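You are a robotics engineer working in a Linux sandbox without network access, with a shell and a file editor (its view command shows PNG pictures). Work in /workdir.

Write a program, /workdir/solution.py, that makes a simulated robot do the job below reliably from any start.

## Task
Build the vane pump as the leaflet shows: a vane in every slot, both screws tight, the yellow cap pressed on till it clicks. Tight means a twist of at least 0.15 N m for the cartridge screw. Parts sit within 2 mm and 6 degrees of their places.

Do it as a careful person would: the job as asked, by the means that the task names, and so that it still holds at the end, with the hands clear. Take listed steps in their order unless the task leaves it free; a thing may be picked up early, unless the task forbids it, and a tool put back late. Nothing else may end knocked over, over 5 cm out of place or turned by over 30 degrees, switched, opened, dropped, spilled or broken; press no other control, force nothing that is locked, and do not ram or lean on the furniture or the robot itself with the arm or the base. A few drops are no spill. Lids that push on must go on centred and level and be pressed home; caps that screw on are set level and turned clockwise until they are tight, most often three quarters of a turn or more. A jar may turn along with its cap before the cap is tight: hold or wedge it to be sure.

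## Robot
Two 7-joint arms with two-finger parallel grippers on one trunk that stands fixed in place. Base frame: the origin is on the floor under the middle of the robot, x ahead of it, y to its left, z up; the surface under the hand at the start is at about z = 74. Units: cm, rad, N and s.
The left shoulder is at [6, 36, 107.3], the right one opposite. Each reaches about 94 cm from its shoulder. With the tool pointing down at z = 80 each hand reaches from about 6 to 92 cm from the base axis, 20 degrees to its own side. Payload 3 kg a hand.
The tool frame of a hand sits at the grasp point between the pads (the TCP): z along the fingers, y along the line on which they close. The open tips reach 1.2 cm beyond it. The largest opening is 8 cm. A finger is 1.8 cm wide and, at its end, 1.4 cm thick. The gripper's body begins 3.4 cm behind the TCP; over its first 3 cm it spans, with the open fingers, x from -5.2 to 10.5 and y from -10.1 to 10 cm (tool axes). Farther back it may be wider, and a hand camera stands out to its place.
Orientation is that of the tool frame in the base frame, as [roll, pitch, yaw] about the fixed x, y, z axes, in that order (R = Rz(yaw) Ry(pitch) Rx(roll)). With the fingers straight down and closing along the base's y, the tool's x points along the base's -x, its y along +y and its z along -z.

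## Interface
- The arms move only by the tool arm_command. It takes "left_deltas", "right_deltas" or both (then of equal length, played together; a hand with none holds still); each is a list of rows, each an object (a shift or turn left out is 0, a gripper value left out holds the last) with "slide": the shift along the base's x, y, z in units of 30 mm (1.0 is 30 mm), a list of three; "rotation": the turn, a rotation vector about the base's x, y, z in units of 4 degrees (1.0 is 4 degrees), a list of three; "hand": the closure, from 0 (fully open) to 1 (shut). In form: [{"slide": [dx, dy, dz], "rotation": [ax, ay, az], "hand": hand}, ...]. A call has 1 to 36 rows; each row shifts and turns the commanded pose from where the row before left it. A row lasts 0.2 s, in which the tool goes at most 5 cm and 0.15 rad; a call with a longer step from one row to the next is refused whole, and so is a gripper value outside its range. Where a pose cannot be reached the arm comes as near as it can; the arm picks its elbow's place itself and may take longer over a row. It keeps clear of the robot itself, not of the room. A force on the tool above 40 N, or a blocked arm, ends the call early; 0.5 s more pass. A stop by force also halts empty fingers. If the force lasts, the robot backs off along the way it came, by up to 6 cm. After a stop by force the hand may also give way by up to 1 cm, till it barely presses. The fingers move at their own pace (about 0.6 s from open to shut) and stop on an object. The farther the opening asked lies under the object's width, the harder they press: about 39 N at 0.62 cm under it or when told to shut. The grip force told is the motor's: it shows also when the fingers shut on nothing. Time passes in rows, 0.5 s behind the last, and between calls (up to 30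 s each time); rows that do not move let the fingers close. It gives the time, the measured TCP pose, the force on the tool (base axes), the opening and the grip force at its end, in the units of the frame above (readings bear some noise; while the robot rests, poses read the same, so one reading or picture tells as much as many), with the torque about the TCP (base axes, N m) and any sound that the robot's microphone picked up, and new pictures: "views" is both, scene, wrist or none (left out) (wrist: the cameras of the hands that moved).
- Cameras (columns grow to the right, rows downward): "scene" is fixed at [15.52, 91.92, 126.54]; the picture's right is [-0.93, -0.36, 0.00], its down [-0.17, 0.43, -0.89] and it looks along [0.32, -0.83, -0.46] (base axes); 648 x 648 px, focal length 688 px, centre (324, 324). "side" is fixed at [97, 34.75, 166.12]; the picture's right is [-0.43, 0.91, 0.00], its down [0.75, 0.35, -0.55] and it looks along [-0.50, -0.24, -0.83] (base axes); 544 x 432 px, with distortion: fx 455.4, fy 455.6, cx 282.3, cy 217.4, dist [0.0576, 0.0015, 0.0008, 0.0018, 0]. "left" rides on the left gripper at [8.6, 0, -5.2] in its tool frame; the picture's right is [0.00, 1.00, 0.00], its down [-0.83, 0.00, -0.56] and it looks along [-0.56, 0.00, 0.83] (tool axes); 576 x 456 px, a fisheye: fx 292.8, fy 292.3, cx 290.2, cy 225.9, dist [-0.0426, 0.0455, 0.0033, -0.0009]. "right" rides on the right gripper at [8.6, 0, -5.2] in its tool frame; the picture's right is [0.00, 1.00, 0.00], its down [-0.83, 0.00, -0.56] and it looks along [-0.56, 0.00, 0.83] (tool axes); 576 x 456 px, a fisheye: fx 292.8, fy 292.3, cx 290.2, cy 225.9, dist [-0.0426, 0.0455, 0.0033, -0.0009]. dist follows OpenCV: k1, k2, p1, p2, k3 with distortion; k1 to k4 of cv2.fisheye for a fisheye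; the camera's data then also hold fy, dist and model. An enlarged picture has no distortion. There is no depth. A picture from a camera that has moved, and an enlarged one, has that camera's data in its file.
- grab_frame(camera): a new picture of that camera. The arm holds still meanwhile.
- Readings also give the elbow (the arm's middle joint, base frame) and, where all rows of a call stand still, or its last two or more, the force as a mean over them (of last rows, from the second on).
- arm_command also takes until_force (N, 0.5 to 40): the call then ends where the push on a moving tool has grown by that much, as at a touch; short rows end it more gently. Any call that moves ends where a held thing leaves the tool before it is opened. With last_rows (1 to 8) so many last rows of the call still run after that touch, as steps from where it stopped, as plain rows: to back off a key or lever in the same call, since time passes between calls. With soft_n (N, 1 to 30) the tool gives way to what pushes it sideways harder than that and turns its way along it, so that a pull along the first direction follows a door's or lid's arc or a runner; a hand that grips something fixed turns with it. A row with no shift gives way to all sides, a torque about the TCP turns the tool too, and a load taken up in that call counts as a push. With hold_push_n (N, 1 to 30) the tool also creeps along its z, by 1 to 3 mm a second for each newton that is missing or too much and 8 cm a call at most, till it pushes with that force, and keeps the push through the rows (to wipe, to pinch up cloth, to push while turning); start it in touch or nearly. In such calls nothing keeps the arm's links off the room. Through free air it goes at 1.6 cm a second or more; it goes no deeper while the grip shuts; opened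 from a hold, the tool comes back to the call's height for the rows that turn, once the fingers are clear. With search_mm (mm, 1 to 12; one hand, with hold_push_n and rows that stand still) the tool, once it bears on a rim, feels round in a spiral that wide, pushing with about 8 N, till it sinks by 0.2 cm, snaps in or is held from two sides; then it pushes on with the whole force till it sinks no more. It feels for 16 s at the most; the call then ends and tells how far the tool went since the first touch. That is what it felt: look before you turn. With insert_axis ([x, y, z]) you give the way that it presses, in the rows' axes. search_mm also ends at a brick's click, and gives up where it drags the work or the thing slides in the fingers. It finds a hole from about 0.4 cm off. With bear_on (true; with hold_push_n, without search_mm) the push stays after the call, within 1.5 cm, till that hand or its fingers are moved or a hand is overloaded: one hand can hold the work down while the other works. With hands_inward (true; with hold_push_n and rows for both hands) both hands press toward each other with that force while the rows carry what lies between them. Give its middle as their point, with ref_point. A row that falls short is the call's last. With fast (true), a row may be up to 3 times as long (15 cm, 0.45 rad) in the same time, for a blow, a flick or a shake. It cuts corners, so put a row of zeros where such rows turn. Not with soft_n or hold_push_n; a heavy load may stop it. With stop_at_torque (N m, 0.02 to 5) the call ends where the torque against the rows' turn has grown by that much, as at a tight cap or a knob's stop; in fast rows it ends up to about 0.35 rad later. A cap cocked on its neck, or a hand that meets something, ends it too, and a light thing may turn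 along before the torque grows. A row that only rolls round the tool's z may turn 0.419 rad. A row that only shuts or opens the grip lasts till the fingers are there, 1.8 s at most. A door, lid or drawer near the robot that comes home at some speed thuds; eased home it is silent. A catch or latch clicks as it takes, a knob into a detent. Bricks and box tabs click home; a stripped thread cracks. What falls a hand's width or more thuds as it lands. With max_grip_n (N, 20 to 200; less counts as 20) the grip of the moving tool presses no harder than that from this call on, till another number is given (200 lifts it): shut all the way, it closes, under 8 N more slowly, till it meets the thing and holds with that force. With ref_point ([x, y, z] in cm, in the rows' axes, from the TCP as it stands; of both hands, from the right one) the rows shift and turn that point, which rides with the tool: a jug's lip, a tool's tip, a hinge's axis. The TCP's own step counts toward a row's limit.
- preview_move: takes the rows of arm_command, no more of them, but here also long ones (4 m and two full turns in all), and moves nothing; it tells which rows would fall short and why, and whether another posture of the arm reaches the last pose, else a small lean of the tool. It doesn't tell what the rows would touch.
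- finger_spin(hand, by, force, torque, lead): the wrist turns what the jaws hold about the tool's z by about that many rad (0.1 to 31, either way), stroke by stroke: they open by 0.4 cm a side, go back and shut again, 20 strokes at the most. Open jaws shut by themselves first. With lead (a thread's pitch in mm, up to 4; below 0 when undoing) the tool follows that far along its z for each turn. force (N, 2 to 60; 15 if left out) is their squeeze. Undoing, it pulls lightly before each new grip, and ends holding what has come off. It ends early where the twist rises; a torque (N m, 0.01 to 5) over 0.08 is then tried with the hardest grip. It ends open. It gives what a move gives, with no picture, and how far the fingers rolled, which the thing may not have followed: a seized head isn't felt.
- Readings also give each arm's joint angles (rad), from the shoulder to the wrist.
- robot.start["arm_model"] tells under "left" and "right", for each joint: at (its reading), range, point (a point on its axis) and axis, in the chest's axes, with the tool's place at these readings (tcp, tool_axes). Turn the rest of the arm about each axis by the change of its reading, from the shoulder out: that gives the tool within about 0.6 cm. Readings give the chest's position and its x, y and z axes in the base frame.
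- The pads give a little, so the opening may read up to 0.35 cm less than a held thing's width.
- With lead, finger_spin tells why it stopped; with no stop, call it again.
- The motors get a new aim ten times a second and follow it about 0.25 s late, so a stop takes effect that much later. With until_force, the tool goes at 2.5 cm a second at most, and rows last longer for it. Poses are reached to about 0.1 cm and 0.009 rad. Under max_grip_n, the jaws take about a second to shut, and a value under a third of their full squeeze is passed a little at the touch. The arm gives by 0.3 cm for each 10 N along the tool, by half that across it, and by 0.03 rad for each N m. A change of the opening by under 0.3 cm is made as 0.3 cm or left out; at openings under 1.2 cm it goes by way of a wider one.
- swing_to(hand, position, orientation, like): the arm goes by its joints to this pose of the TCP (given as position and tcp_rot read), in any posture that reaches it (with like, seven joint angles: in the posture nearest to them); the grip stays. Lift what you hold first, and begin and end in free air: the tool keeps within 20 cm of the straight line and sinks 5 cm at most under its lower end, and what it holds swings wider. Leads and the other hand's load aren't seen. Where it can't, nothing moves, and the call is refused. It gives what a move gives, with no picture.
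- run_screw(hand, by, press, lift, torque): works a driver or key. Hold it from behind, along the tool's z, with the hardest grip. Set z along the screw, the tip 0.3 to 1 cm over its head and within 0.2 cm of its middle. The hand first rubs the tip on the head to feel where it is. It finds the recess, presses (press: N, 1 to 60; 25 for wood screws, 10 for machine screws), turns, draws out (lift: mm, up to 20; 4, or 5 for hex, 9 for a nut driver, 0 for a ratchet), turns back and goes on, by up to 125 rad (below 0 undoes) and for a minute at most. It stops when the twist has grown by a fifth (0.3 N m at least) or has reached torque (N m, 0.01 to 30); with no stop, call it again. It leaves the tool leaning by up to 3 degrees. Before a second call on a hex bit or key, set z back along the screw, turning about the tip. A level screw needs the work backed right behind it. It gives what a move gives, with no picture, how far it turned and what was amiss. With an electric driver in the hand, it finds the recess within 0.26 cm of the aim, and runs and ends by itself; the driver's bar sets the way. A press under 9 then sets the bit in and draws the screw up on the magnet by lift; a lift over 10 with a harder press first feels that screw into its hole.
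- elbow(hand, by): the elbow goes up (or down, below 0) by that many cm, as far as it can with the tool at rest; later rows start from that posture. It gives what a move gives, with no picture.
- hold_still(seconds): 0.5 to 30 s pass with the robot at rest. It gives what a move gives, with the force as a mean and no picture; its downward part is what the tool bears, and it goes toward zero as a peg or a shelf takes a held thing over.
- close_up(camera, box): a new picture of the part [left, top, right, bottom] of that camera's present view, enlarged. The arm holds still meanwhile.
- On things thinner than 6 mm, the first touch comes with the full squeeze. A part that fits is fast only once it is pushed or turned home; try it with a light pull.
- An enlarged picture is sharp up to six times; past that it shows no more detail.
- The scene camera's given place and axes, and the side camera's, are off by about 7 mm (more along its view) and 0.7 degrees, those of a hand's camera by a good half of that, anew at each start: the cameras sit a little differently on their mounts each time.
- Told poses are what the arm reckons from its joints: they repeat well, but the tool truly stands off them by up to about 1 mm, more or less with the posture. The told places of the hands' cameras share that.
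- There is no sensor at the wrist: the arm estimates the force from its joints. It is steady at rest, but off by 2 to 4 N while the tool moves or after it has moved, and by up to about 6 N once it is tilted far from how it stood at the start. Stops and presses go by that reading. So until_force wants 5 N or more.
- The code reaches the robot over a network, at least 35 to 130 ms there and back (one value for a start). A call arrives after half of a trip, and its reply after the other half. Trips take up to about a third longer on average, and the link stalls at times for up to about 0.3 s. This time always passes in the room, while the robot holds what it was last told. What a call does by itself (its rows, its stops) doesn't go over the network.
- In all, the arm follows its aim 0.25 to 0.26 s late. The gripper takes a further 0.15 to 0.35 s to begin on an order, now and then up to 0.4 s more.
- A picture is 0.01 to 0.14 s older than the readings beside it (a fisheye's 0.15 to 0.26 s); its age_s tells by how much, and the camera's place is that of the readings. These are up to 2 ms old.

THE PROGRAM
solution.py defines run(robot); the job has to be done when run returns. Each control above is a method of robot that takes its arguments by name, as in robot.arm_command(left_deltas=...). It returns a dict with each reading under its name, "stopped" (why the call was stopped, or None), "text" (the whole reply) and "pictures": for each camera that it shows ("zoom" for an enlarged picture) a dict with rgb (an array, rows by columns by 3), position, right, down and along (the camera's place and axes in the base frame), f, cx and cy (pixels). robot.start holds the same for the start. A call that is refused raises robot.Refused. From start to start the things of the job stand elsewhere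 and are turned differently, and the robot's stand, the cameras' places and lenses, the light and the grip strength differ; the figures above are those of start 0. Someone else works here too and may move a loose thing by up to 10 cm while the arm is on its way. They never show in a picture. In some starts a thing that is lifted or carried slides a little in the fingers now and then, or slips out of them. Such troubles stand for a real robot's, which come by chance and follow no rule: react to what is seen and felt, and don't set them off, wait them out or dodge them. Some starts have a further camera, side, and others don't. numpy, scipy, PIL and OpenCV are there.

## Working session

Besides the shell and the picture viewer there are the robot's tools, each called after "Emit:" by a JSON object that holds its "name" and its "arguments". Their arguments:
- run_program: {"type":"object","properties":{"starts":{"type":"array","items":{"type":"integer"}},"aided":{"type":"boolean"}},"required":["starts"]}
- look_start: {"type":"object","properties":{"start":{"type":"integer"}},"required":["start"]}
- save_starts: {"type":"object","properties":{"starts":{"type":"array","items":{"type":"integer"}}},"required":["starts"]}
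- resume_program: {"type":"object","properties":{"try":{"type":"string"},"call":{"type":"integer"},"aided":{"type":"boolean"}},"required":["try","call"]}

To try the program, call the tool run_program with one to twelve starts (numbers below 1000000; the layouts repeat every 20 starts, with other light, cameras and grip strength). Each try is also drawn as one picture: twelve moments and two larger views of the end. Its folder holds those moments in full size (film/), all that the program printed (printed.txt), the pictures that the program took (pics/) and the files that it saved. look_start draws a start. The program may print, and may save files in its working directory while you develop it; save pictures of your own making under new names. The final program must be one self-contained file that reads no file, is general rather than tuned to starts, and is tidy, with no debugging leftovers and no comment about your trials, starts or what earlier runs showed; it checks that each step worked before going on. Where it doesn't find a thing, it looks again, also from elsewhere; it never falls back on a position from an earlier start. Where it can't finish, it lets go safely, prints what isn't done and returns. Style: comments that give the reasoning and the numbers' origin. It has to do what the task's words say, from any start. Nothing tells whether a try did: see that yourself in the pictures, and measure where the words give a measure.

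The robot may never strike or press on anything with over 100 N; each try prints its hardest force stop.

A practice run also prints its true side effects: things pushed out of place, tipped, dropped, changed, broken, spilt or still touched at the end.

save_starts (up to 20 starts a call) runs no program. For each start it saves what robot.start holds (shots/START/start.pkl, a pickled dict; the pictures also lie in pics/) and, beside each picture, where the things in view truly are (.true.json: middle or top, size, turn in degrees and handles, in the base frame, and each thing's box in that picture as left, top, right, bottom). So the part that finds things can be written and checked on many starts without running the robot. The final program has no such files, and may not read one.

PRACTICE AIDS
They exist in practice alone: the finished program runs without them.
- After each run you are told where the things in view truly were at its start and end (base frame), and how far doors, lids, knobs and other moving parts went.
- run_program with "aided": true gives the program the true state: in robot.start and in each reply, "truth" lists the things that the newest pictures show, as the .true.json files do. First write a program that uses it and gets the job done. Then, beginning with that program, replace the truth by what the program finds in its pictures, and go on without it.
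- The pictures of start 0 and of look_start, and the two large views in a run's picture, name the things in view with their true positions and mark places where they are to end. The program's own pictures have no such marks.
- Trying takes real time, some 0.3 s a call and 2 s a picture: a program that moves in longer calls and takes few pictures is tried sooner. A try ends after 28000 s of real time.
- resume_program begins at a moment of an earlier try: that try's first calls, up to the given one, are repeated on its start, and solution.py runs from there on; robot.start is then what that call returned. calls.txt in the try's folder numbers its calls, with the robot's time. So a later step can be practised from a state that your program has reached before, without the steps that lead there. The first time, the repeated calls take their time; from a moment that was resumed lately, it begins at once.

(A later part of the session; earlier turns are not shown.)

Emit:
{"name": "run_program", "arguments": {"starts": [0,1,2,3,4,7,9,11,13,14,18,19]}}

```text
start 0: the program ran to its end; ended at 5477 s after 3324 calls; force stops 0; side effects: none; picture: runs/040_start0/film.png
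truly, at the start (base frame, cm): vane pump body middle [47.1, 15.4, 77.9], turned 96.0 degrees; locating pin middle [37.0, -8.4, 76.5], turned -90.0 degrees; locating pin middle [37.0, -12.8, 76.5], turned -90.0 degrees; cam ring middle [64.2, -28.0, 75.1], turned -172.0 degrees; slotted rotor middle [35.2, 7.3, 75.1], turned -154.0 degrees; vane middle [38.0, 27.6, 75.6], turned -90.0 degrees; vane middle [38.0, 31.8, 75.6], turned -90.0 degrees; vane middle [38.0, 36.0, 75.6], turned -90.0 degrees; vane middle [38.0, 40.2, 75.6], turned -90.0 degrees; vane middle [38.0, 44.4, 75.6], turned -90.0 degrees; vane middle [47.0, 27.6, 75.6], turned -90.0 degrees; vane middle [47.0, 31.8, 75.6], turned -90.0 degrees; vane middle [47.0, 36.0, 75.6], turned -90.0 degrees; vane middle [47.0, 40.2, 75.6], turned -90.0 degrees; vane middle [47.0, 44.4, 75.6], turned -90.0 degrees; pressure plate middle [59.9, 2.6, 75.1], turned -74.0 degrees
truly, at the end (base frame, cm): vane pump body middle [46.8, 15.1, 77.9], turned 95.0 degrees; locating pin middle [43.5, 16.3, 78.4], turned -51.0 degrees; locating pin middle [50.2, 14.0, 78.5], turned -96.0 degrees; cam ring middle [46.9, 15.2, 78.7], turned -85.0 degrees; slotted rotor middle [48.0, -2.0, 76.7], turned 142.0 degrees; vane middle [38.0, 27.6, 75.6], turned -90.0 degrees; vane middle [38.0, 31.8, 75.6], turned -90.0 degrees; vane middle [38.0, 36.0, 75.6], turned -90.0 degrees; vane middle [38.0, 40.2, 75.6], turned -90.0 degrees; vane middle [38.0, 44.4, 75.6], turned -90.0 degrees; vane middle [47.0, 27.6, 75.6], turned -90.0 degrees; vane middle [47.0, 31.8, 75.6], turned -90.0 degrees; vane middle [47.0, 36.0, 75.6], turned -90.0 degrees; vane middle [47.0, 40.2, 75.6], turned -90.0 degrees; vane middle [47.0, 44.4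, 75.6], turned -90.0 degrees; pressure plate middle [59.9, 2.6, 75.1], turned -74.0 degrees
GAVE UP 4 rotor

start 1: the program ran to its end; ended at 2067 s after 1018 calls; force stops 0; side effects: none; picture: runs/040_start1/film.png
truly, at the start (base frame, cm): vane pump body middle [60.5, 20.1, 77.9], turned -178.0 degrees; locating pin middle [42.0, -3.4, 76.5], turned -90.0 degrees; locating pin middle [42.0, -7.8, 76.5], turned -90.0 degrees; cam ring middle [59.8, -4.4, 75.1], turned -120.0 degrees; slotted rotor middle [44.1, 13.7, 75.1], turned 96.0 degrees; vane middle [43.0, 32.6, 75.6], turned -90.0 degrees; vane middle [43.0, 36.8, 75.6], turned -90.0 degrees; vane middle [43.0, 41.0, 75.6], turned -90.0 degrees; vane middle [43.0, 45.2, 75.6], turned -90.0 degrees; vane middle [43.0, 49.4, 75.6], turned -90.0 degrees; vane middle [52.0, 32.6, 75.6], turned -90.0 degrees; vane middle [52.0, 36.8, 75.6], turned -90.0 degrees; vane middle [52.0, 41.0, 75.6], turned -90.0 degrees; vane middle [52.0, 45.2, 75.6], turned -90.0 degrees; vane middle [52.0, 49.4, 75.6], turned -90.0 degrees; pressure plate middle [75.9, -14.2, 75.1], turned 36.0 degrees
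truly, at the end (base frame, cm): vane pump body middle [60.6, 20.0, 77.9], turned -178.0 degrees; locating pin middle [59.2, 16.7, 78.4], turned -9.0 degrees; locating pin middle [61.9, 23.4, 78.4], turned 5.0 degrees; cam ring middle [60.6, 20.0, 78.7], turned -178.0 degrees; slotted rotor middle [60.6, 20.0, 78.7], turned 2.0 degrees; vane middle [43.0, 32.6, 75.6], turned -90.0 degrees; vane middle [43.0, 36.8, 75.6], turned -90.0 degrees; vane middle [43.0, 41.0, 75.6], turned -90.0 degrees; vane middle [43.0, 45.2, 75.6], turned -90.0 degrees; vane middle [43.0, 49.4, 75.6], turned -90.0 degrees; vane middle [52.0, 32.6, 75.6], turned -90.0 degrees; vane middle [52.0, 36.8, 75.6], turned -90.0 degrees; vane middle [52.0, 41.0, 75.6], turned -90.0 degrees; vane middle [52.0, 45.2, 75.6], turned -90.0 degrees; vane middle [52.0, 49.4, 75.6], turned -90.0 degrees; pressure plate middle [73.1, 22.4, 75.1], turned -153.0 degrees
GAVE UP 15 plate

start 2: the program ran to its end; ended at 2306 s after 1140 calls; force stops 0; side effects: none; picture: runs/040_start2/film.png
truly, at the start (base frame, cm): vane pump body middle [56.2, 1.7, 77.9], turned 35.0 degrees; locating pin middle [37.0, -18.4, 76.5], turned -90.0 degrees; locating pin middle [37.0, -22.8, 76.5], turned -90.0 degrees; cam ring middle [33.1, -0.5, 75.1], turned -3.0 degrees; slotted rotor middle [51.9, 39.9, 75.1], turned 18.0 degrees; vane middle [38.0, 17.6, 75.6], turned -90.0 degrees; vane middle [38.0, 21.8, 75.6], turned -90.0 degrees; vane middle [38.0, 26.0, 75.6], turned -90.0 degrees; vane middle [38.0, 30.2, 75.6], turned -90.0 degrees; vane middle [38.0, 34.4, 75.6], turned -90.0 degrees; vane middle [47.0, 17.6, 75.6], turned -90.0 degrees; vane middle [47.0, 21.8, 75.6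], turned -90.0 degrees; vane middle [47.0, 26.0, 75.6], turned -90.0 degrees; vane middle [47.0, 30.2, 75.6], turned -90.0 degrees; vane middle [47.0, 34.4, 75.6], turned -90.0 degrees; pressure plate middle [47.2, -18.1, 75.1], turned 122.0 degrees
truly, at the end (base frame, cm): vane pump body middle [56.2, 1.7, 77.9], turned 35.0 degrees; locating pin middle [56.9, -1.8, 78.4], turned -69.0 degrees; locating pin middle [55.5, 5.2, 78.5], turned -66.0 degrees; cam ring middle [59.2, 3.9, 79.4], turned -147.0 degrees; slotted rotor middle [51.9, 39.9, 75.1], turned 18.0 degrees; vane middle [38.0, 17.6, 75.6], turned -90.0 degrees; vane middle [38.0, 21.8, 75.6], turned -90.0 degrees; vane middle [38.0, 26.0, 75.6], turned -90.0 degrees; vane middle [38.0, 30.2, 75.6], turned -90.0 degrees; vane middle [38.0, 34.4, 75.6], turned -90.0 degrees; vane middle [47.0, 17.6, 75.6], turned -90.0 degrees; vane middle [47.0, 21.8, 75.6], turned -90.0 degrees; vane middle [47.0, 26.0, 75.6], turned -90.0 degrees; vane middle [47.0, 30.2, 75.6], turned -90.0 degrees; vane middle [47.0, 34.4, 75.6], turned -90.0 degrees; pressure plate middle [47.2, -18.1, 75.1], turned 122.0 degrees
GAVE UP 3 ring

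start 3: the program ran to its end; ended at 1628 s after 1165 calls; force stops 0; side effects: none; picture: runs/040_start3/film.png
truly, at the start (base frame, cm): vane pump body middle [38.1, 1.6, 77.9], turned -20.0 degrees; locating pin middle [32.0, -18.4, 76.5], turned -90.0 degrees; locating pin middle [32.0, -22.8, 76.5], turned -90.0 degrees; cam ring middle [58.5, -33.7, 75.1], turned -153.0 degrees; slotted rotor middle [54.0, 15.0, 75.1], turned -4.0 degrees; vane middle [33.0, 17.6, 75.6], turned -90.0 degrees; vane middle [33.0, 21.8, 75.6], turned -90.0 degrees; vane middle [33.0, 26.0, 75.6], turned -90.0 degrees; vane middle [33.0, 30.2, 75.6], turned -90.0 degrees; vane middle [33.0, 34.4, 75.6], turned -90.0 degrees; vane middle [42.0, 17.6, 75.6], turned -90.0 degrees; vane middle [42.0, 21.8, 75.6], turned -90.0 degrees; vane middle [42.0, 26.0, 75.6], turned -90.0 degrees; vane middle [42.0, 30.2, 75.6], turned -90.0 degrees; vane middle [42.0, 34.4, 75.6], turned -90.0 degrees; pressure plate middle [56.1, -15.6, 75.1], turned -110.0 degrees
truly, at the end (base frame, cm): vane pump body middle [38.1, 1.6, 77.9], turned -20.0 degrees; locating pin middle [35.6, -1.0, 78.5], turned -69.0 degrees; locating pin middle [40.6, 4.1, 78.4], turned -68.0 degrees; cam ring middle [38.6, 2.7, 78.7], turned -21.0 degrees; slotted rotor middle [18.8, 5.3, 5.7], turned -95.0 degrees; vane middle [33.0, 17.6, 75.6], turned -90.0 degrees; vane middle [33.0, 21.8, 75.6], turned -90.0 degrees; vane middle [33.0, 26.0, 75.6], turned -90.0 degrees; vane middle [33.0, 30.2, 75.6], turned -90.0 degrees; vane middle [33.0, 34.4, 75.6], turned -90.0 degrees; vane middle [42.0, 17.6, 75.6], turned -90.0 degrees; vane middle [42.0, 21.8, 75.6], turned -90.0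 degrees; vane middle [42.0, 26.0, 75.6], turned -90.0 degrees; vane middle [42.0, 30.2, 75.6], turned -90.0 degrees; vane middle [42.0, 34.4, 75.6], turned -90.0 degrees; pressure plate middle [56.1, -15.6, 75.1], turned -110.0 degrees
GAVE UP 4 rotor

start 4: the program ran to its end; ended at 4301 s after 2962 calls; force stops 0; side effects: none; picture: runs/040_start4/film.png
truly, at the start (base frame, cm): vane pump body middle [44.3, 6.8, 77.9], turned 73.0 degrees; locating pin middle [32.0, -8.4, 76.5], turned -90.0 degrees; locating pin middle [32.0, -12.8, 76.5], turned -90.0 degrees; cam ring middle [25.6, 4.2, 75.1], turned -110.0 degrees; slotted rotor middle [30.2, 22.3, 75.1], turned -87.0 degrees; vane middle [33.0, 27.6, 75.6], turned -90.0 degrees; vane middle [33.0, 31.8, 75.6], turned -90.0 degrees; vane middle [33.0, 36.0, 75.6], turned -90.0 degrees; vane middle [33.0, 40.2, 75.6], turned -90.0 degrees; vane middle [33.0, 44.4, 75.6], turned -90.0 degrees; vane middle [42.0, 27.6, 75.6], turned -90.0 degrees; vane middle [42.0, 31.8, 75.6], turned -90.0 degrees; vane middle [42.0, 36.0, 75.6], turned -90.0 degrees; vane middle [42.0, 40.2, 75.6], turned -90.0 degrees; vane middle [42.0, 44.4, 75.6], turned -90.0 degrees; pressure plate middle [53.9, -16.0, 75.1], turned 119.0 degrees
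truly, at the end (base frame, cm): vane pump body middle [44.8, 6.9, 77.9], turned 73.0 degrees; locating pin middle [42.1, 9.2, 78.4], turned -51.0 degrees; locating pin middle [47.5, 4.5, 78.4], turned -118.0 degrees; cam ring middle [44.8, 6.9, 78.7], turned 73.0 degrees; slotted rotor middle [50.8, 22.1, 76.7], turned 157.0 degrees; vane middle [33.0, 27.6, 75.6], turned -90.0 degrees; vane middle [33.0, 31.8, 75.6], turned -90.0 degrees; vane middle [33.0, 36.0, 75.6], turned -90.0 degrees; vane middle [33.0, 40.2, 75.6], turned -90.0 degrees; vane middle [33.0, 44.4, 75.6], turned -90.0 degrees; vane middle [42.0, 27.6, 75.6], turned -90.0 degrees; vane middle [42.0, 31.8, 75.6], turned -90.0 degrees; vane middle [42.0, 36.0, 75.6], turned -90.0 degrees; vane middle [42.0, 40.2, 75.6], turned -90.0 degrees; vane middle [42.0, 44.4, 75.6], turned -90.0 degrees; pressure plate middle [53.9, -16.0, 75.1], turned 119.0 degrees
GAVE UP 4 rotor

start 7: the program ran to its end; ended at 2998 s after 1543 calls; force stops 0; side effects: none; picture: runs/040_start7/film.png
truly, at the start (base frame, cm): vane pump body middle [45.0, 10.0, 77.9], turned -90.0 degrees; locating pin middle [32.0, -8.4, 76.5], turned -90.0 degrees; locating pin middle [32.0, -12.8, 76.5], turned -90.0 degrees; cam ring middle [44.5, -6.0, 75.1], turned -39.0 degrees; slotted rotor middle [55.7, 30.0, 75.1], turned 112.0 degrees; vane middle [33.0, 27.6, 75.6], turned -90.0 degrees; vane middle [33.0, 31.8, 75.6], turned -90.0 degrees; vane middle [33.0, 36.0, 75.6], turned -90.0 degrees; vane middle [33.0, 40.2, 75.6], turned -90.0 degrees; vane middle [33.0, 44.4, 75.6], turned -90.0 degrees; vane middle [42.0, 27.6, 75.6], turned -90.0 degrees; vane middle [42.0, 31.8, 75.6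], turned -90.0 degrees; vane middle [42.0, 36.0, 75.6], turned -90.0 degrees; vane middle [42.0, 40.2, 75.6], turned -90.0 degrees; vane middle [42.0, 44.4, 75.6], turned -90.0 degrees; pressure plate middle [57.8, 11.6, 75.1], turned 42.0 degrees
truly, at the end (base frame, cm): vane pump body middle [45.0, 10.1, 77.9], turned -90.0 degrees; locating pin middle [41.8, 11.5, 78.5], turned -124.0 degrees; locating pin middle [48.3, 8.6, 78.5], turned -101.0 degrees; cam ring middle [45.1, 10.0, 78.7], turned -90.0 degrees; slotted rotor middle [45.0, 10.1, 78.7], turned 90.0 degrees; vane middle [33.0, 27.6, 75.6], turned -90.0 degrees; vane middle [33.0, 31.8, 75.6], turned -90.0 degrees; vane middle [33.0, 36.0, 75.6], turned -90.0 degrees; vane middle [33.0, 40.2, 75.6], turned -90.0 degrees; vane middle [33.0, 44.4, 75.6], turned -90.0 degrees; vane middle [42.0, 27.6, 75.6], turned -90.0 degrees; vane middle [42.0, 31.8, 75.6], turned -90.0 degrees; vane middle [42.0, 36.0, 75.6], turned -90.0 degrees; vane middle [42.0, 40.2, 75.6], turned -90.0 degrees; vane middle [42.0, 44.4, 75.6], turned -90.0 degrees; pressure plate middle [27.7, 6.1, 75.1], turned 93.0 degrees
GAVE UP 15 plate

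start 9: the program ran to its end; ended at 4082 s after 2789 calls; force stops 0; side effects: none; picture: runs/040_start9/film.png
truly, at the start (base frame, cm): vane pump body middle [64.6, -7.7, 77.9], turned 151.0 degrees; locating pin middle [47.0, -28.4, 76.5], turned -90.0 degrees; locating pin middle [47.0, -32.8, 76.5], turned -90.0 degrees; cam ring middle [55.8, -28.5, 75.1], turned -78.0 degrees; slotted rotor middle [57.5, 30.6, 75.1], turned 47.0 degrees; vane middle [48.0, 7.6, 75.6], turned -90.0 degrees; vane middle [48.0, 11.8, 75.6], turned -90.0 degrees; vane middle [48.0, 16.0, 75.6], turned -90.0 degrees; vane middle [48.0, 20.2, 75.6], turned -90.0 degrees; vane middle [48.0, 24.4, 75.6], turned -90.0 degrees; vane middle [57.0, 7.6, 75.6], turned -90.0 degrees; vane middle [57.0, 11.8, 75.6], turned -90.0 degrees; vane middle [57.0, 16.0, 75.6], turned -90.0 degrees; vane middle [57.0, 20.2, 75.6], turned -90.0 degrees; vane middle [57.0, 24.4, 75.6], turned -90.0 degrees; pressure plate middle [70.8, -25.0, 75.1], turned 73.0 degrees
truly, at the end (base frame, cm): vane pump body middle [64.6, -7.7, 77.9], turned 151.0 degrees; locating pin middle [61.8, -9.9, 78.4], turned -108.0 degrees; locating pin middle [67.5, -5.6, 78.5], turned -63.0 degrees; cam ring middle [64.6, -7.8, 78.7], turned 151.0 degrees; slotted rotor middle [48.0, -5.1, 76.7], turned 32.0 degrees; vane middle [48.0, 7.6, 75.6], turned -90.0 degrees; vane middle [48.0, 11.8, 75.6], turned -90.0 degrees; vane middle [48.0, 16.0, 75.6], turned -90.0 degrees; vane middle [48.0, 20.2, 75.6], turned -90.0 degrees; vane middle [48.0, 24.4, 75.6], turned -90.0 degrees; vane middle [57.0, 7.6, 75.6], turned -90.0 degrees; vane middle [57.0, 11.8, 75.6], turned -90.0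 degrees; vane middle [57.0, 16.0, 75.6], turned -90.0 degrees; vane middle [57.0, 20.2, 75.6], turned -90.0 degrees; vane middle [57.0, 24.4, 75.6], turned -90.0 degrees; pressure plate middle [70.8, -25.0, 75.1], turned 73.0 degrees
GAVE UP 4 rotor

start 11: the program ran to its end; ended at 2404 s after 1207 calls; force stops 0; side effects: none; picture: runs/040_start11/film.png
truly, at the start (base frame, cm): vane pump body middle [58.8, -2.6, 77.9], turned -3.0 degrees; locating pin middle [42.0, -23.4, 76.5], turned -90.0 degrees; locating pin middle [42.0, -27.8, 76.5], turned -90.0 degrees; cam ring middle [42.9, -11.8, 75.1], turned -52.0 degrees; slotted rotor middle [60.5, 10.9, 75.1], turned -172.0 degrees; vane middle [43.0, 12.6, 75.6], turned -90.0 degrees; vane middle [43.0, 16.8, 75.6], turned -90.0 degrees; vane middle [43.0, 21.0, 75.6], turned -90.0 degrees; vane middle [43.0, 25.2, 75.6], turned -90.0 degrees; vane middle [43.0, 29.4, 75.6], turned -90.0 degrees; vane middle [52.0, 12.6, 75.6], turned -90.0 degrees; vane middle [52.0, 16.8, 75.6], turned -90.0 degrees; vane middle [52.0, 21.0, 75.6], turned -90.0 degrees; vane middle [52.0, 25.2, 75.6], turned -90.0 degrees; vane middle [52.0, 29.4, 75.6], turned -90.0 degrees; pressure plate middle [57.7, -20.0, 75.1], turned 17.0 degrees
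truly, at the end (base frame, cm): vane pump body middle [58.6, -2.5, 77.9], turned -3.0 degrees; locating pin middle [56.9, -5.6, 78.5], turned -59.0 degrees; locating pin middle [60.2, 0.8, 78.5], turned -82.0 degrees; cam ring middle [58.6, -2.4, 78.7], turned -3.0 degrees; slotted rotor middle [58.6, -2.5, 78.7], turned 178.0 degrees; vane middle [43.0, 12.6, 75.6], turned -90.0 degrees; vane middle [43.0, 16.8, 75.6], turned -90.0 degrees; vane middle [43.0, 21.0, 75.6], turned -90.0 degrees; vane middle [43.0, 25.2, 75.6], turned -90.0 degrees; vane middle [43.0, 29.4, 75.6], turned -90.0 degrees; vane middle [52.0, 12.6, 75.6], turned -90.0 degrees; vane middle [52.0, 16.8, 75.6], turned -90.0 degrees; vane middle [52.0, 21.0, 75.6], turned -90.0 degrees; vane middle [52.0, 25.2, 75.6], turned -90.0 degrees; vane middle [52.0, 29.4, 75.6], turned -90.0 degrees; pressure plate middle [59.1, 13.4, 75.1], turned 5.0 degrees
GAVE UP 15 plate

start 13: the program ran to its end; ended at 2092 s after 1468 calls; force stops 0; side effects: none; picture: runs/040_start13/film.png
truly, at the start (base frame, cm): vane pump body middle [49.8, 5.1, 77.9], turned 81.0 degrees; locating pin middle [32.0, -13.4, 76.5], turned -90.0 degrees; locating pin middle [32.0, -17.8, 76.5], turned -90.0 degrees; cam ring middle [40.6, -15.0, 75.1], turned -87.0 degrees; slotted rotor middle [54.6, 48.8, 75.1], turned 40.0 degrees; vane middle [33.0, 22.6, 75.6], turned -90.0 degrees; vane middle [33.0, 26.8, 75.6], turned -90.0 degrees; vane middle [33.0, 31.0, 75.6], turned -90.0 degrees; vane middle [33.0, 35.2, 75.6], turned -90.0 degrees; vane middle [33.0, 39.4, 75.6], turned -90.0 degrees; vane middle [42.0, 22.6, 75.6], turned -90.0 degrees; vane middle [42.0, 26.8, 75.6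], turned -90.0 degrees; vane middle [42.0, 31.0, 75.6], turned -90.0 degrees; vane middle [42.0, 35.2, 75.6], turned -90.0 degrees; vane middle [42.0, 39.4, 75.6], turned -90.0 degrees; pressure plate middle [53.4, -11.1, 75.1], turned 67.0 degrees
truly, at the end (base frame, cm): vane pump body middle [49.8, 5.1, 77.9], turned 81.0 degrees; locating pin middle [46.8, 7.0, 78.5], turned -113.0 degrees; locating pin middle [52.8, 3.1, 78.4], turned -88.0 degrees; cam ring middle [49.8, 5.1, 78.7], turned -99.0 degrees; slotted rotor middle [51.2, 7.1, 82.0], turned -96.0 degrees; vane middle [33.0, 22.6, 75.6], turned -90.0 degrees; vane middle [33.0, 26.8, 75.6], turned -90.0 degrees; vane middle [33.0, 31.0, 75.6], turned -90.0 degrees; vane middle [33.0, 35.2, 75.6], turned -90.0 degrees; vane middle [33.0, 39.4, 75.6], turned -90.0 degrees; vane middle [42.0, 22.6, 75.6], turned -90.0 degrees; vane middle [42.0, 26.8, 75.6], turned -90.0 degrees; vane middle [42.0, 31.0, 75.6], turned -90.0 degrees; vane middle [42.0, 35.2, 75.6], turned -90.0 degrees; vane middle [42.0, 39.4, 75.6], turned -90.0 degrees; pressure plate middle [53.0, -11.3, 75.1], turned 68.0 degrees
GAVE UP 4 rotor

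start 14: the program ran to its end; ended at 2013 s after 1005 calls; force stops 0; side effects: none; picture: runs/040_start14/film.png
truly, at the start (base frame, cm): vane pump body middle [64.1, 20.2, 77.9], turned 10.0 degrees; locating pin middle [42.0, -8.4, 76.5], turned -90.0 degrees; locating pin middle [42.0, -12.8, 76.5], turned -90.0 degrees; cam ring middle [52.2, -2.1, 75.1], turned -88.0 degrees; slotted rotor middle [41.4, 13.9, 75.1], turned 36.0 degrees; vane middle [43.0, 27.6, 75.6], turned -90.0 degrees; vane middle [43.0, 31.8, 75.6], turned -90.0 degrees; vane middle [43.0, 36.0, 75.6], turned -90.0 degrees; vane middle [43.0, 40.2, 75.6], turned -90.0 degrees; vane middle [43.0, 44.4, 75.6], turned -90.0 degrees; vane middle [52.0, 27.6, 75.6], turned -90.0 degrees; vane middle [52.0, 31.8, 75.6], turned -90.0 degrees; vane middle [52.0, 36.0, 75.6], turned -90.0 degrees; vane middle [52.0, 40.2, 75.6], turned -90.0 degrees; vane middle [52.0, 44.4, 75.6], turned -90.0 degrees; pressure plate middle [67.8, -7.2, 75.1], turned -172.0 degrees
truly, at the end (base frame, cm): 
GAVE UP 15 plate

start 18: the program ran to its end; ended at 2393 s after 1162 calls; force stops 0; side effects: none; picture: runs/040_start18/film.png
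truly, at the start (base frame, cm): vane pump body middle [60.2, -2.9, 77.9], turned 15.0 degrees; locating pin middle [47.0, -28.4, 76.5], turned -90.0 degrees; locating pin middle [47.0, -32.8, 76.5], turned -90.0 degrees; cam ring middle [65.1, -18.3, 75.1], turned 63.0 degrees; slotted rotor middle [46.9, 34.8, 75.1], turned 164.0 degrees; vane middle [48.0, 7.6, 75.6], turned -90.0 degrees; vane middle [48.0, 11.8, 75.6], turned -90.0 degrees; vane middle [48.0, 16.0, 75.6], turned -90.0 degrees; vane middle [48.0, 20.2, 75.6], turned -90.0 degrees; vane middle [48.0, 24.4, 75.6], turned -90.0 degrees; vane middle [57.0, 7.6, 75.6], turned -90.0 degrees; vane middle [57.0, 11.8, 75.6], turned -90.0 degrees; vane middle [57.0, 16.0, 75.6], turned -90.0 degrees; vane middle [57.0, 20.2, 75.6], turned -90.0 degrees; vane middle [57.0, 24.4, 75.6], turned -90.0 degrees; pressure plate middle [57.6, -31.4, 75.1], turned -88.0 degrees
truly, at the end (base frame, cm): vane pump body middle [60.4, -2.8, 77.9], turned 15.0 degrees; locating pin middle [59.8, -6.3, 78.4], turned -86.0 degrees; locating pin middle [60.9, 0.7, 78.5], turned -65.0 degrees; cam ring middle [60.3, -2.8, 78.7], turned 15.0 degrees; slotted rotor middle [60.3, -2.8, 78.7], turned -165.0 degrees; vane middle [48.0, 7.6, 75.6], turned -90.0 degrees; vane middle [48.0, 11.8, 75.6], turned -90.0 degrees; vane middle [48.0, 16.0, 75.6], turned -90.0 degrees; vane middle [48.0, 20.2, 75.6], turned -90.0 degrees; vane middle [48.0, 24.4, 75.6], turned -90.0 degrees; vane middle [57.0, 7.6, 75.6], turned -90.0 degrees; vane middle [57.0, 11.8, 75.6], turned -90.0 degrees; vane middle [57.0, 16.0, 75.6], turned -90.0 degrees; vane middle [57.0, 20.2, 75.6], turned -90.0 degrees; vane middle [57.0, 24.4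, 75.6], turned -90.0 degrees; pressure plate middle [65.1, 15.4, 75.1], turned -21.0 degrees
GAVE UP 15 plate

start 19: the program ran to its end; ended at 2058 s after 1016 calls; force stops 0; side effects: none; picture: runs/040_start19/film.png
truly, at the start (base frame, cm): vane pump body middle [67.2, 4.7, 77.9], turned -56.0 degrees; locating pin middle [47.0, -18.4, 76.5], turned -90.0 degrees; locating pin middle [47.0, -22.8, 76.5], turned -90.0 degrees; cam ring middle [46.9, 1.5, 75.1], turned -27.0 degrees; slotted rotor middle [70.0, 28.9, 75.1], turned -12.0 degrees; vane middle [48.0, 17.6, 75.6], turned -90.0 degrees; vane middle [48.0, 21.8, 75.6], turned -90.0 degrees; vane middle [48.0, 26.0, 75.6], turned -90.0 degrees; vane middle [48.0, 30.2, 75.6], turned -90.0 degrees; vane middle [48.0, 34.4, 75.6], turned -90.0 degrees; vane middle [57.0, 17.6, 75.6], turned -90.0 degrees; vane middle [57.0, 21.8, 75.6], turned -90.0 degrees; vane middle [57.0, 26.0, 75.6], turned -90.0 degrees; vane middle [57.0, 30.2, 75.6], turned -90.0 degrees; vane middle [57.0, 34.4, 75.6], turned -90.0 degrees; pressure plate middle [69.4, -26.4, 75.1], turned -24.0 degrees
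truly, at the end (base frame, cm): vane pump body middle [67.2, 4.7, 77.9], turned -56.0 degrees; locating pin middle [63.7, 4.1, 78.5], turned -67.0 degrees; locating pin middle [70.7, 5.4, 78.4], turned -67.0 degrees; cam ring middle [67.2, 4.7, 78.7], turned 124.0 degrees; slotted rotor middle [67.2, 4.7, 78.7], turned 123.0 degrees; vane middle [48.0, 17.6, 75.6], turned -90.0 degrees; vane middle [48.0, 21.8, 75.6], turned -90.0 degrees; vane middle [48.0, 26.0, 75.6], turned -90.0 degrees; vane middle [48.0, 30.2, 75.6], turned -90.0 degrees; vane middle [48.0, 34.4, 75.6], turned -90.0 degrees; vane middle [57.0, 17.6, 75.6], turned -90.0 degrees; vane middle [57.0, 21.8, 75.6], turned -90.0 degrees; vane middle [57.0, 26.0, 75.6], turned -90.0 degrees; vane middle [57.0, 30.2, 75.6], turned -90.0 degrees; vane middle [57.0, 34.4, 75.6], turned -90.0 degrees; pressure plate middle [78.5, 11.0, 75.1], turned -51.0 degrees
GAVE UP 15 plate
```

```bash
cd /workdir; for d in runs/040_start*; do echo "## $d"; grep -E 'DROP|GAVE|CRASH|found|TROUBLE|seated' $d/out.txt | grep -v 'dev drop' | sed -E 's/\[[0-9]*\] +//; s/DROP ([a-z]*).*/|DROP \1/; s/found [a-z]* (exactly|roughly) +(racked)? *\[ *[-0-9.]+ +[-0-9.]+ +([0-9.]+) *\] y[-0-9.]* l([0-9]*).*/\1\2 z\3 l\4/; s/TROUBLE (the )?//; s/jaws didn.t close.*/jaws/; s/[a-z]* is nowhere.*/nowhere/; s/exactly/E/; s/roughly/R/; s/seated [a-z]* /S:/' | uniq -c | awk '{c=$1; $1=""; printf "%s%s;", $0, (c>1?" x"c:"")}' | cut -c1-900; echo; done
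```

```text
## runs/040_start0
 S:True; |DROP pin; Eracked z74.6 l0; S:True; E z74. l0; |DROP ring; R z77.17 l47; right arm doesn't get where it is sent; R z77.15 l47; jaws; R z77.15 l47; E z74. l0; |DROP ring; R z74. l0; E z74. l0; |DROP ring; S:False; E z77.6 l0; S:True; E z74. l0; |DROP rotor; R z74. l0 x6; rotor can't be brought into a good grip; R z74. l0 x6; rotor can't be brought into a good grip; R z74. l0 x6; rotor can't be brought into a good grip; R z74. l0 x6; rotor can't be brought into a good grip; R z74. l0 x6; rotor can't be brought into a good grip; R z74. l0 x6; rotor can't be brought into a good grip; R z74. l0 x6; rotor can't be brought into a good grip; R z74. l0 x6; rotor can't be brought into a good grip; R z74. l0 x6; rotor can't be brought into a good grip; GAVE UP;

## runs/040_start1
 S:True; |DROP pin; Eracked z74.6 l0; S:True; E z74. l0; |DROP ring; E z77.6 l0; |DROP ring; E z77.6 l0; |DROP ring; R z76.38 l33; E z74. l0; S:True; E z74. l0; |DROP rotor; E z74. l0; |DROP rotor; E z74. l0; S:True; E z74. l0; |DROP plate; S:False; R z74.89 l12; E z74. l0; |DROP plate; R z74. l0; jaws; R z74. l0; jaws; R z74. l0; jaws; R z74. l0; jaws; R z74. l0; jaws; R z74. l0; jaws; nowhere x2; GAVE UP;

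## runs/040_start11
 S:True; |DROP pin; Eracked z74.6 l0; S:True; E z74. l0; |DROP ring; R z79.34 l31; E z74. l0; |DROP ring; S:False; E z77.6 l0; |DROP ring; R z76.21 l30; E z74. l0; S:True; E z74. l0; |DROP rotor; E z74. l0; |DROP rotor; E z74. l0; rotor didn't come up; E z74. l0; S:True; E z74. l0; |DROP plate; R z77.85 l66; E z74. l0; |DROP plate; R z74. l0; jaws; R z74. l0; jaws; R z74. l0; jaws; R z74. l0; jaws; R z74. l0; jaws; R z74. l0; jaws; nowhere x2; GAVE UP;

## runs/040_start13
 S:True; |DROP pin; Eracked z74.6 l0; S:True; E z74. l0; |DROP ring; E z77.6 l0; |DROP ring; E z74. l0; |DROP ring; E z74. l0; jaws; E z74. l0; jaws; E z74. l0 x2; S:True; E z74. l0; |DROP rotor; R z74. l0; E z74. l0; |DROP rotor; S:False; nowhere; S:False; nowhere; S:False; nowhere; S:False; nowhere; S:False; nowhere; S:False; nowhere; S:False; nowhere; S:False; nowhere; GAVE UP;

## runs/040_start14
 S:True; |DROP pin; Eracked z74.6 l0; S:True; E z74. l0; |DROP ring; E z74. l0; |DROP ring; E z77.6 l0; |DROP ring; E z77.6 l0; S:True; E z74. l0; |DROP rotor; E z79.8 l0; |DROP rotor; E z74. l0; S:True; E z74. l0; |DROP plate; R z74. l0; jaws; R z74. l0; jaws; R z74. l0; jaws; R z74. l0; jaws; R z74. l0; jaws; R z74. l0; jaws; nowhere x3; GAVE UP;

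## runs/040_start18
 S:True; |DROP pin; Eracked z74.6 l0; S:True; E z74. l0; |DROP ring; R z76.41 l33; E z74. l0; |DROP ring; R z76.19 l30; E z74. l0; |DROP ring; R z79.06 l21; E z74. l0; stopped in row 6 (left hand): the held thing left the tool; the commanded pose is now the measured one; E z74. l0; ring has shifted in the fingers; E z74. l0; S:True; E z74. l0; rotor didn't come up; E z74. l0; |DROP rotor; E z74. l0; |DROP rotor; E z74. l0; S:True; E z74. l0; |DROP plate; R z74. l0; jaws; R z74. l0; jaws; R z74. l0; jaws; R z74. l0; jaws; R z74. l0; jaws; R z74. l0; jaws; nowhere x3; GAVE UP;

## runs/040_start19
 S:True; |DROP pin; Eracked z74.6 l0; S:True; E z74. l0; |DROP ring; R z77. l44; E z74. l0; |DROP ring; R z76.58 l36; E z74. l0; |DROP ring; E z74. l0; S:True; E z74. l0; |DROP rotor; E z74. l0; stopped in row 22 (left hand): the held thing left the tool; the commanded pose is now the measured one; E z74. l0; |DROP rotor; S:False; E z74. l0; S:True; E z74. l0; plate didn't come up; E z74. l0; |DROP plate; R z74. l0; jaws; R z74. l0; jaws; R z74. l0; jaws; R z74. l0; jaws; R z74. l0; jaws; R z74. l0; jaws; nowhere x2; GAVE UP;

## runs/040_start2
 S:True; |DROP pin; Eracked z74.6 l0; S:True; E z74. l0; |DROP ring; R z76.66 l38; E z74. l0; jaws; E z74. l0; |DROP ring; nowhere x7; GAVE UP;

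## runs/040_start3
 S:True; |DROP pin; Eracked z74.6 l0; S:True; E z74. l0; |DROP ring; R z76.29 l32; E z74. l0; |DROP ring; R z79.33 l32; E z74. l0; |DROP ring; S:True; E z74. l0; |DROP rotor; E z79.8 l0; |DROP rotor; nowhere x8; GAVE UP;

## runs/040_start4
 S:True; |DROP pin; Eracked z74.6 l0; S:True; E z74. l0; |DROP ring; E z77.6 l0; |DROP ring; R z78.2 l43; E z74. l0; |DROP ring; R z76.37 l33; E z74. l0; S:True; E z74. l0; |DROP rotor; R z74. l0; jaws; R z74. l0 x6; rotor can't be brought into a good grip; R z74. l0 x6; rotor can't be brought into a good grip; R z74. l0 x6; rotor can't be brought into a good grip; R z74. l0 x6; rotor can't be brought into a good grip; R z74. l0 x6; rotor can't be brought into a good grip; R z74. l0 x6; rotor can't be brought into a good grip; R z74. l0 x6; rotor can't be brought into a good grip; R z74. l0 x6; rotor can't be brought into a good grip; GAVE UP;

## runs/040_start7
 S:True; |DROP pin; Eracked z74.6 l0; S:True; E z74. l0; jaws; E z74. l0; |DROP ring; R z77.68 l59; E z74. l0; |DROP ring; R z76.89 l42; E z74. l0; |DROP ring; R z76.99 l43; E z74. l0; S:True; E z74. l0; |DROP rotor; E z79.8 l0; |DROP rotor; E z74. l0; rotor isn't where it was seen; E z74. l0; S:True; E z74. l0; |DROP plate; S:False; R z74.79 l11; E z74. l0; |DROP plate; nowhere x8; GAVE UP;

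## runs/040_start9
 S:True; |DROP pin; Eracked z74.6 l0; S:True; E z74. l0; |DROP ring; E z74. l0; |DROP ring; R z76.86 l40; E z74. l0; |DROP ring; R z76.88 l41; E z74. l0; S:True; E z74. l0; |DROP rotor; E z74. l0; |DROP rotor; R z74. l0 x6; rotor can't be brought into a good grip; R z74. l0 x6; rotor can't be brought into a good grip; R z74. l0 x6; rotor can't be brought into a good grip; R z74. l0 x6; rotor can't be brought into a good grip; R z74. l0 x6; rotor can't be brought into a good grip; R z74. l0 x6; rotor can't be brought into a good grip; R z74. l0 x6; rotor can't be brought into a good grip; R z74. l0 x6; rotor can't be brought into a good grip; GAVE UP;
```

```bash
cd /workdir && for f in runs/033*/out.txt runs/036*/out.txt runs/02[6-9]*/out.txt; do grep -n -E "STOP .*(left the|slipp|lost|no longer)" $f | cut -c1-200 | sed "s|^|$(dirname $f | cut -c6-) |"; done | head -40
```

```text
033_start35 210:[190]    l arm_ n4 {'until_force': 25} t=306.8 p=[52.46 20.22 80.5 ] e=[0.02 0.06 0.05] r=[-2  0  5] F=[-1.1, 0.6, 1.8] Tz=0.05 o=4.35 g=0.0 STOP stopped in row 4 (left hand): the held thing left 
033_start38 507:[488]    r arm_ n17  t=717.7 p=[ 60.96 -23.01  85.45] e=[ -2.23 -24.24  -1.08] r=[    4     1 -1292] F=[0.0, -0.2, 0.1] Tz=-0.23 o=0.0 g=24.4 STOP stopped in row 7 (right hand): the held thing lef
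033_start38 796:[771]    r arm_ n18  t=1551.0 p=[ 59.91 -39.23  94.01] e=[1.87 4.87 4.96] r=[ -2  -7 245] F=[1.0, 1.8, 1.2] Tz=-0.37 o=0.0 g=27.8 STOP stopped in row 15 (right hand): the held thing left the tool;
036_start47 666:[636]    r arm_ n4 {'until_force': 25} t=895.8 p=[52.58 -6.53 77.77] e=[-0.01  0.03 -1.77] r=[ 1 -1 -1] F=[1.0, -0.2, -1.2] Tz=-0.31 o=0.0 g=16.0 STOP stopped in row 3 (right hand): the held thing
036_start47 961:[917]    r arm_ n12  t=1758.3 p=[42.87  5.1  94.9 ] e=[-0.16 29.07  6.01] r=[  6 -12 733] F=[0.9, 1.2, 0.1] Tz=-0.08 o=0.0 g=17.0 STOP stopped in row 3 (right hand): the held thing left the tool; 
036_start48 119:[102]    l arm_ n15  t=180.3 p=[57.72  1.86 85.65] e=[ -3.07 -20.74  -2.43] r=[  -3   -4 -376] F=[1.5, -2.1, 1.0] Tz=-0.17 o=0.0 g=25.1 STOP stopped in row 9 (left hand): the held thing left the t
036_start48 686:[635]    l arm_ n10  t=971.6 p=[55.06 -3.69 79.22] e=[-7.22 -8.83 -0.04] r=[  0   1 256] F=[2.1, -0.5, 2.7] Tz=-0.01 o=0.0 g=27.9 STOP stopped in row 7 (left hand): the held thing left the tool; t
036_start48 972:[899]    l arm_ n20  t=1742.9 p=[ 52.39 -20.3   94.97] e=[10.41 11.94  7.5 ] r=[  2  -3 167] F=[2.7, -0.2, 0.8] Tz=0.01 o=0.0 g=27.4 STOP stopped in row 15 (left hand): the held thing left the too
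036_start48 1034:[950]    r arm_ n22  t=1841.1 p=[ 56.69 -34.67  87.16] e=[4.32 4.88 2.  ] r=[-196  139  314] F=[0.0, -2.8, -1.4] Tz=0.09 o=0.0 g=24.5 STOP stopped in row 19 (right hand): the held thing left the 
036_start49 174:[155]    r arm_ n10  t=238.9 p=[ 56.44 -22.56  85.49] e=[ -7.27 -21.01  -1.35] r=[   3   -1 -750] F=[-1.0, -0.6, -0.4] Tz=-0.05 o=0.0 g=33.5 STOP stopped in row 3 (right hand): the held thing left
036_start51 690:[657]    r arm_ n17  t=1037.9 p=[59.98 -5.94 97.32] e=[-0.06 -0.04  2.21] r=[   -6   -11 -1729] F=[-2.8, 0.5, 0.3] Tz=-0.23 o=0.0 g=32.0 STOP stopped in row 4 (right hand): the held thing left the
036_start61 173:[154]    l arm_ n4 {'until_force': 25} t=257.0 p=[61.76 -0.9  79.69] e=[ 0.03 -0.02 -0.61] r=[-1  1  1] F=[1.8, -0.6, -2.0] Tz=0.07 o=0.0 g=31.1 STOP stopped in row 4 (left hand): the held thing l
036_start61 640:[609]    l arm_ n15  t=911.0 p=[61.67  5.1  92.67] e=[ -0.45 -12.03  -1.12] r=[   0    2 -589] F=[2.0, -1.3, -0.4] Tz=0.18 o=0.0 g=30.8 STOP stopped in row 10 (left hand): the held thing left the 
036_start61 843:[806]    l arm_ n14  t=1675.1 p=[ 53.39 -18.46  93.96] e=[0.32 0.6  4.99] r=[4 2 8] F=[2.6, -0.4, 0.9] Tz=-0.01 o=0.0 g=31.0 STOP stopped in row 12 (left hand): the held thing left the tool; the c
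036_start72 496:[475]    r arm_ n14  t=660.4 p=[72.63 -8.14 85.69] e=[ 12.34 -12.93  -1.54] r=[  32  -74 -193] F=[1.5, -0.1, 1.1] Tz=-0.04 o=0.0 g=20.1 STOP stopped in row 9 (right hand): the held thing left the 
036_start72 561:[528]    r arm_ n4 {'until_force': 25} t=727.0 p=[54.55 -8.15 79.33] e=[-0.06 -0.02  0.02] r=[0 0 0] F=[0.3, -0.2, 0.3] Tz=-0.19 o=0.0 g=22.0 STOP stopped in row 4 (right hand): the held thing lef
029_start30 354:[279]    l arm_ n28  t=454.0 p=[52.51 13.76 80.37] e=[ 2.68 -0.46 -1.25] r=[ 1043   455 -1771] F=[-1.0, -0.4, 0.3] Tz=-0.04 o=0.0 g=17.6 STOP stopped in row 11 (left hand): the held thing left the
029_start30 374:[295]    l arm_ n4 {'until_force': 25} t=479.4 p=[51.86 13.64 79.53] e=[-0.07 -0.01 -0.03] r=[-1 -1 -1] F=[0.6, 0.3, 0.2] Tz=0.18 o=0.0 g=18.2 STOP stopped in row 4 (left hand): the held thing lef
029_start30 738:[588]    l arm_ n4 {'until_force': 25} t=939.9 p=[36.9   8.18 79.06] e=[ 0.02 -0.   -1.24] r=[-1 -4  0] F=[-1.6, -0.4, -1.8] Tz=0.0 o=0.0 g=17.0 STOP stopped in row 3 (left hand): the held thing l
029_start30 817:[664]    l arm_ n17  t=1051.2 p=[65.1  32.48 85.85] e=[14.28 39.82 -1.16] r=[  8   5 681] F=[-1.0, -0.4, -1.0] Tz=0.05 o=1.89 g=0.0 STOP stopped in row 6 (left hand): the held thing left the tool;
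```

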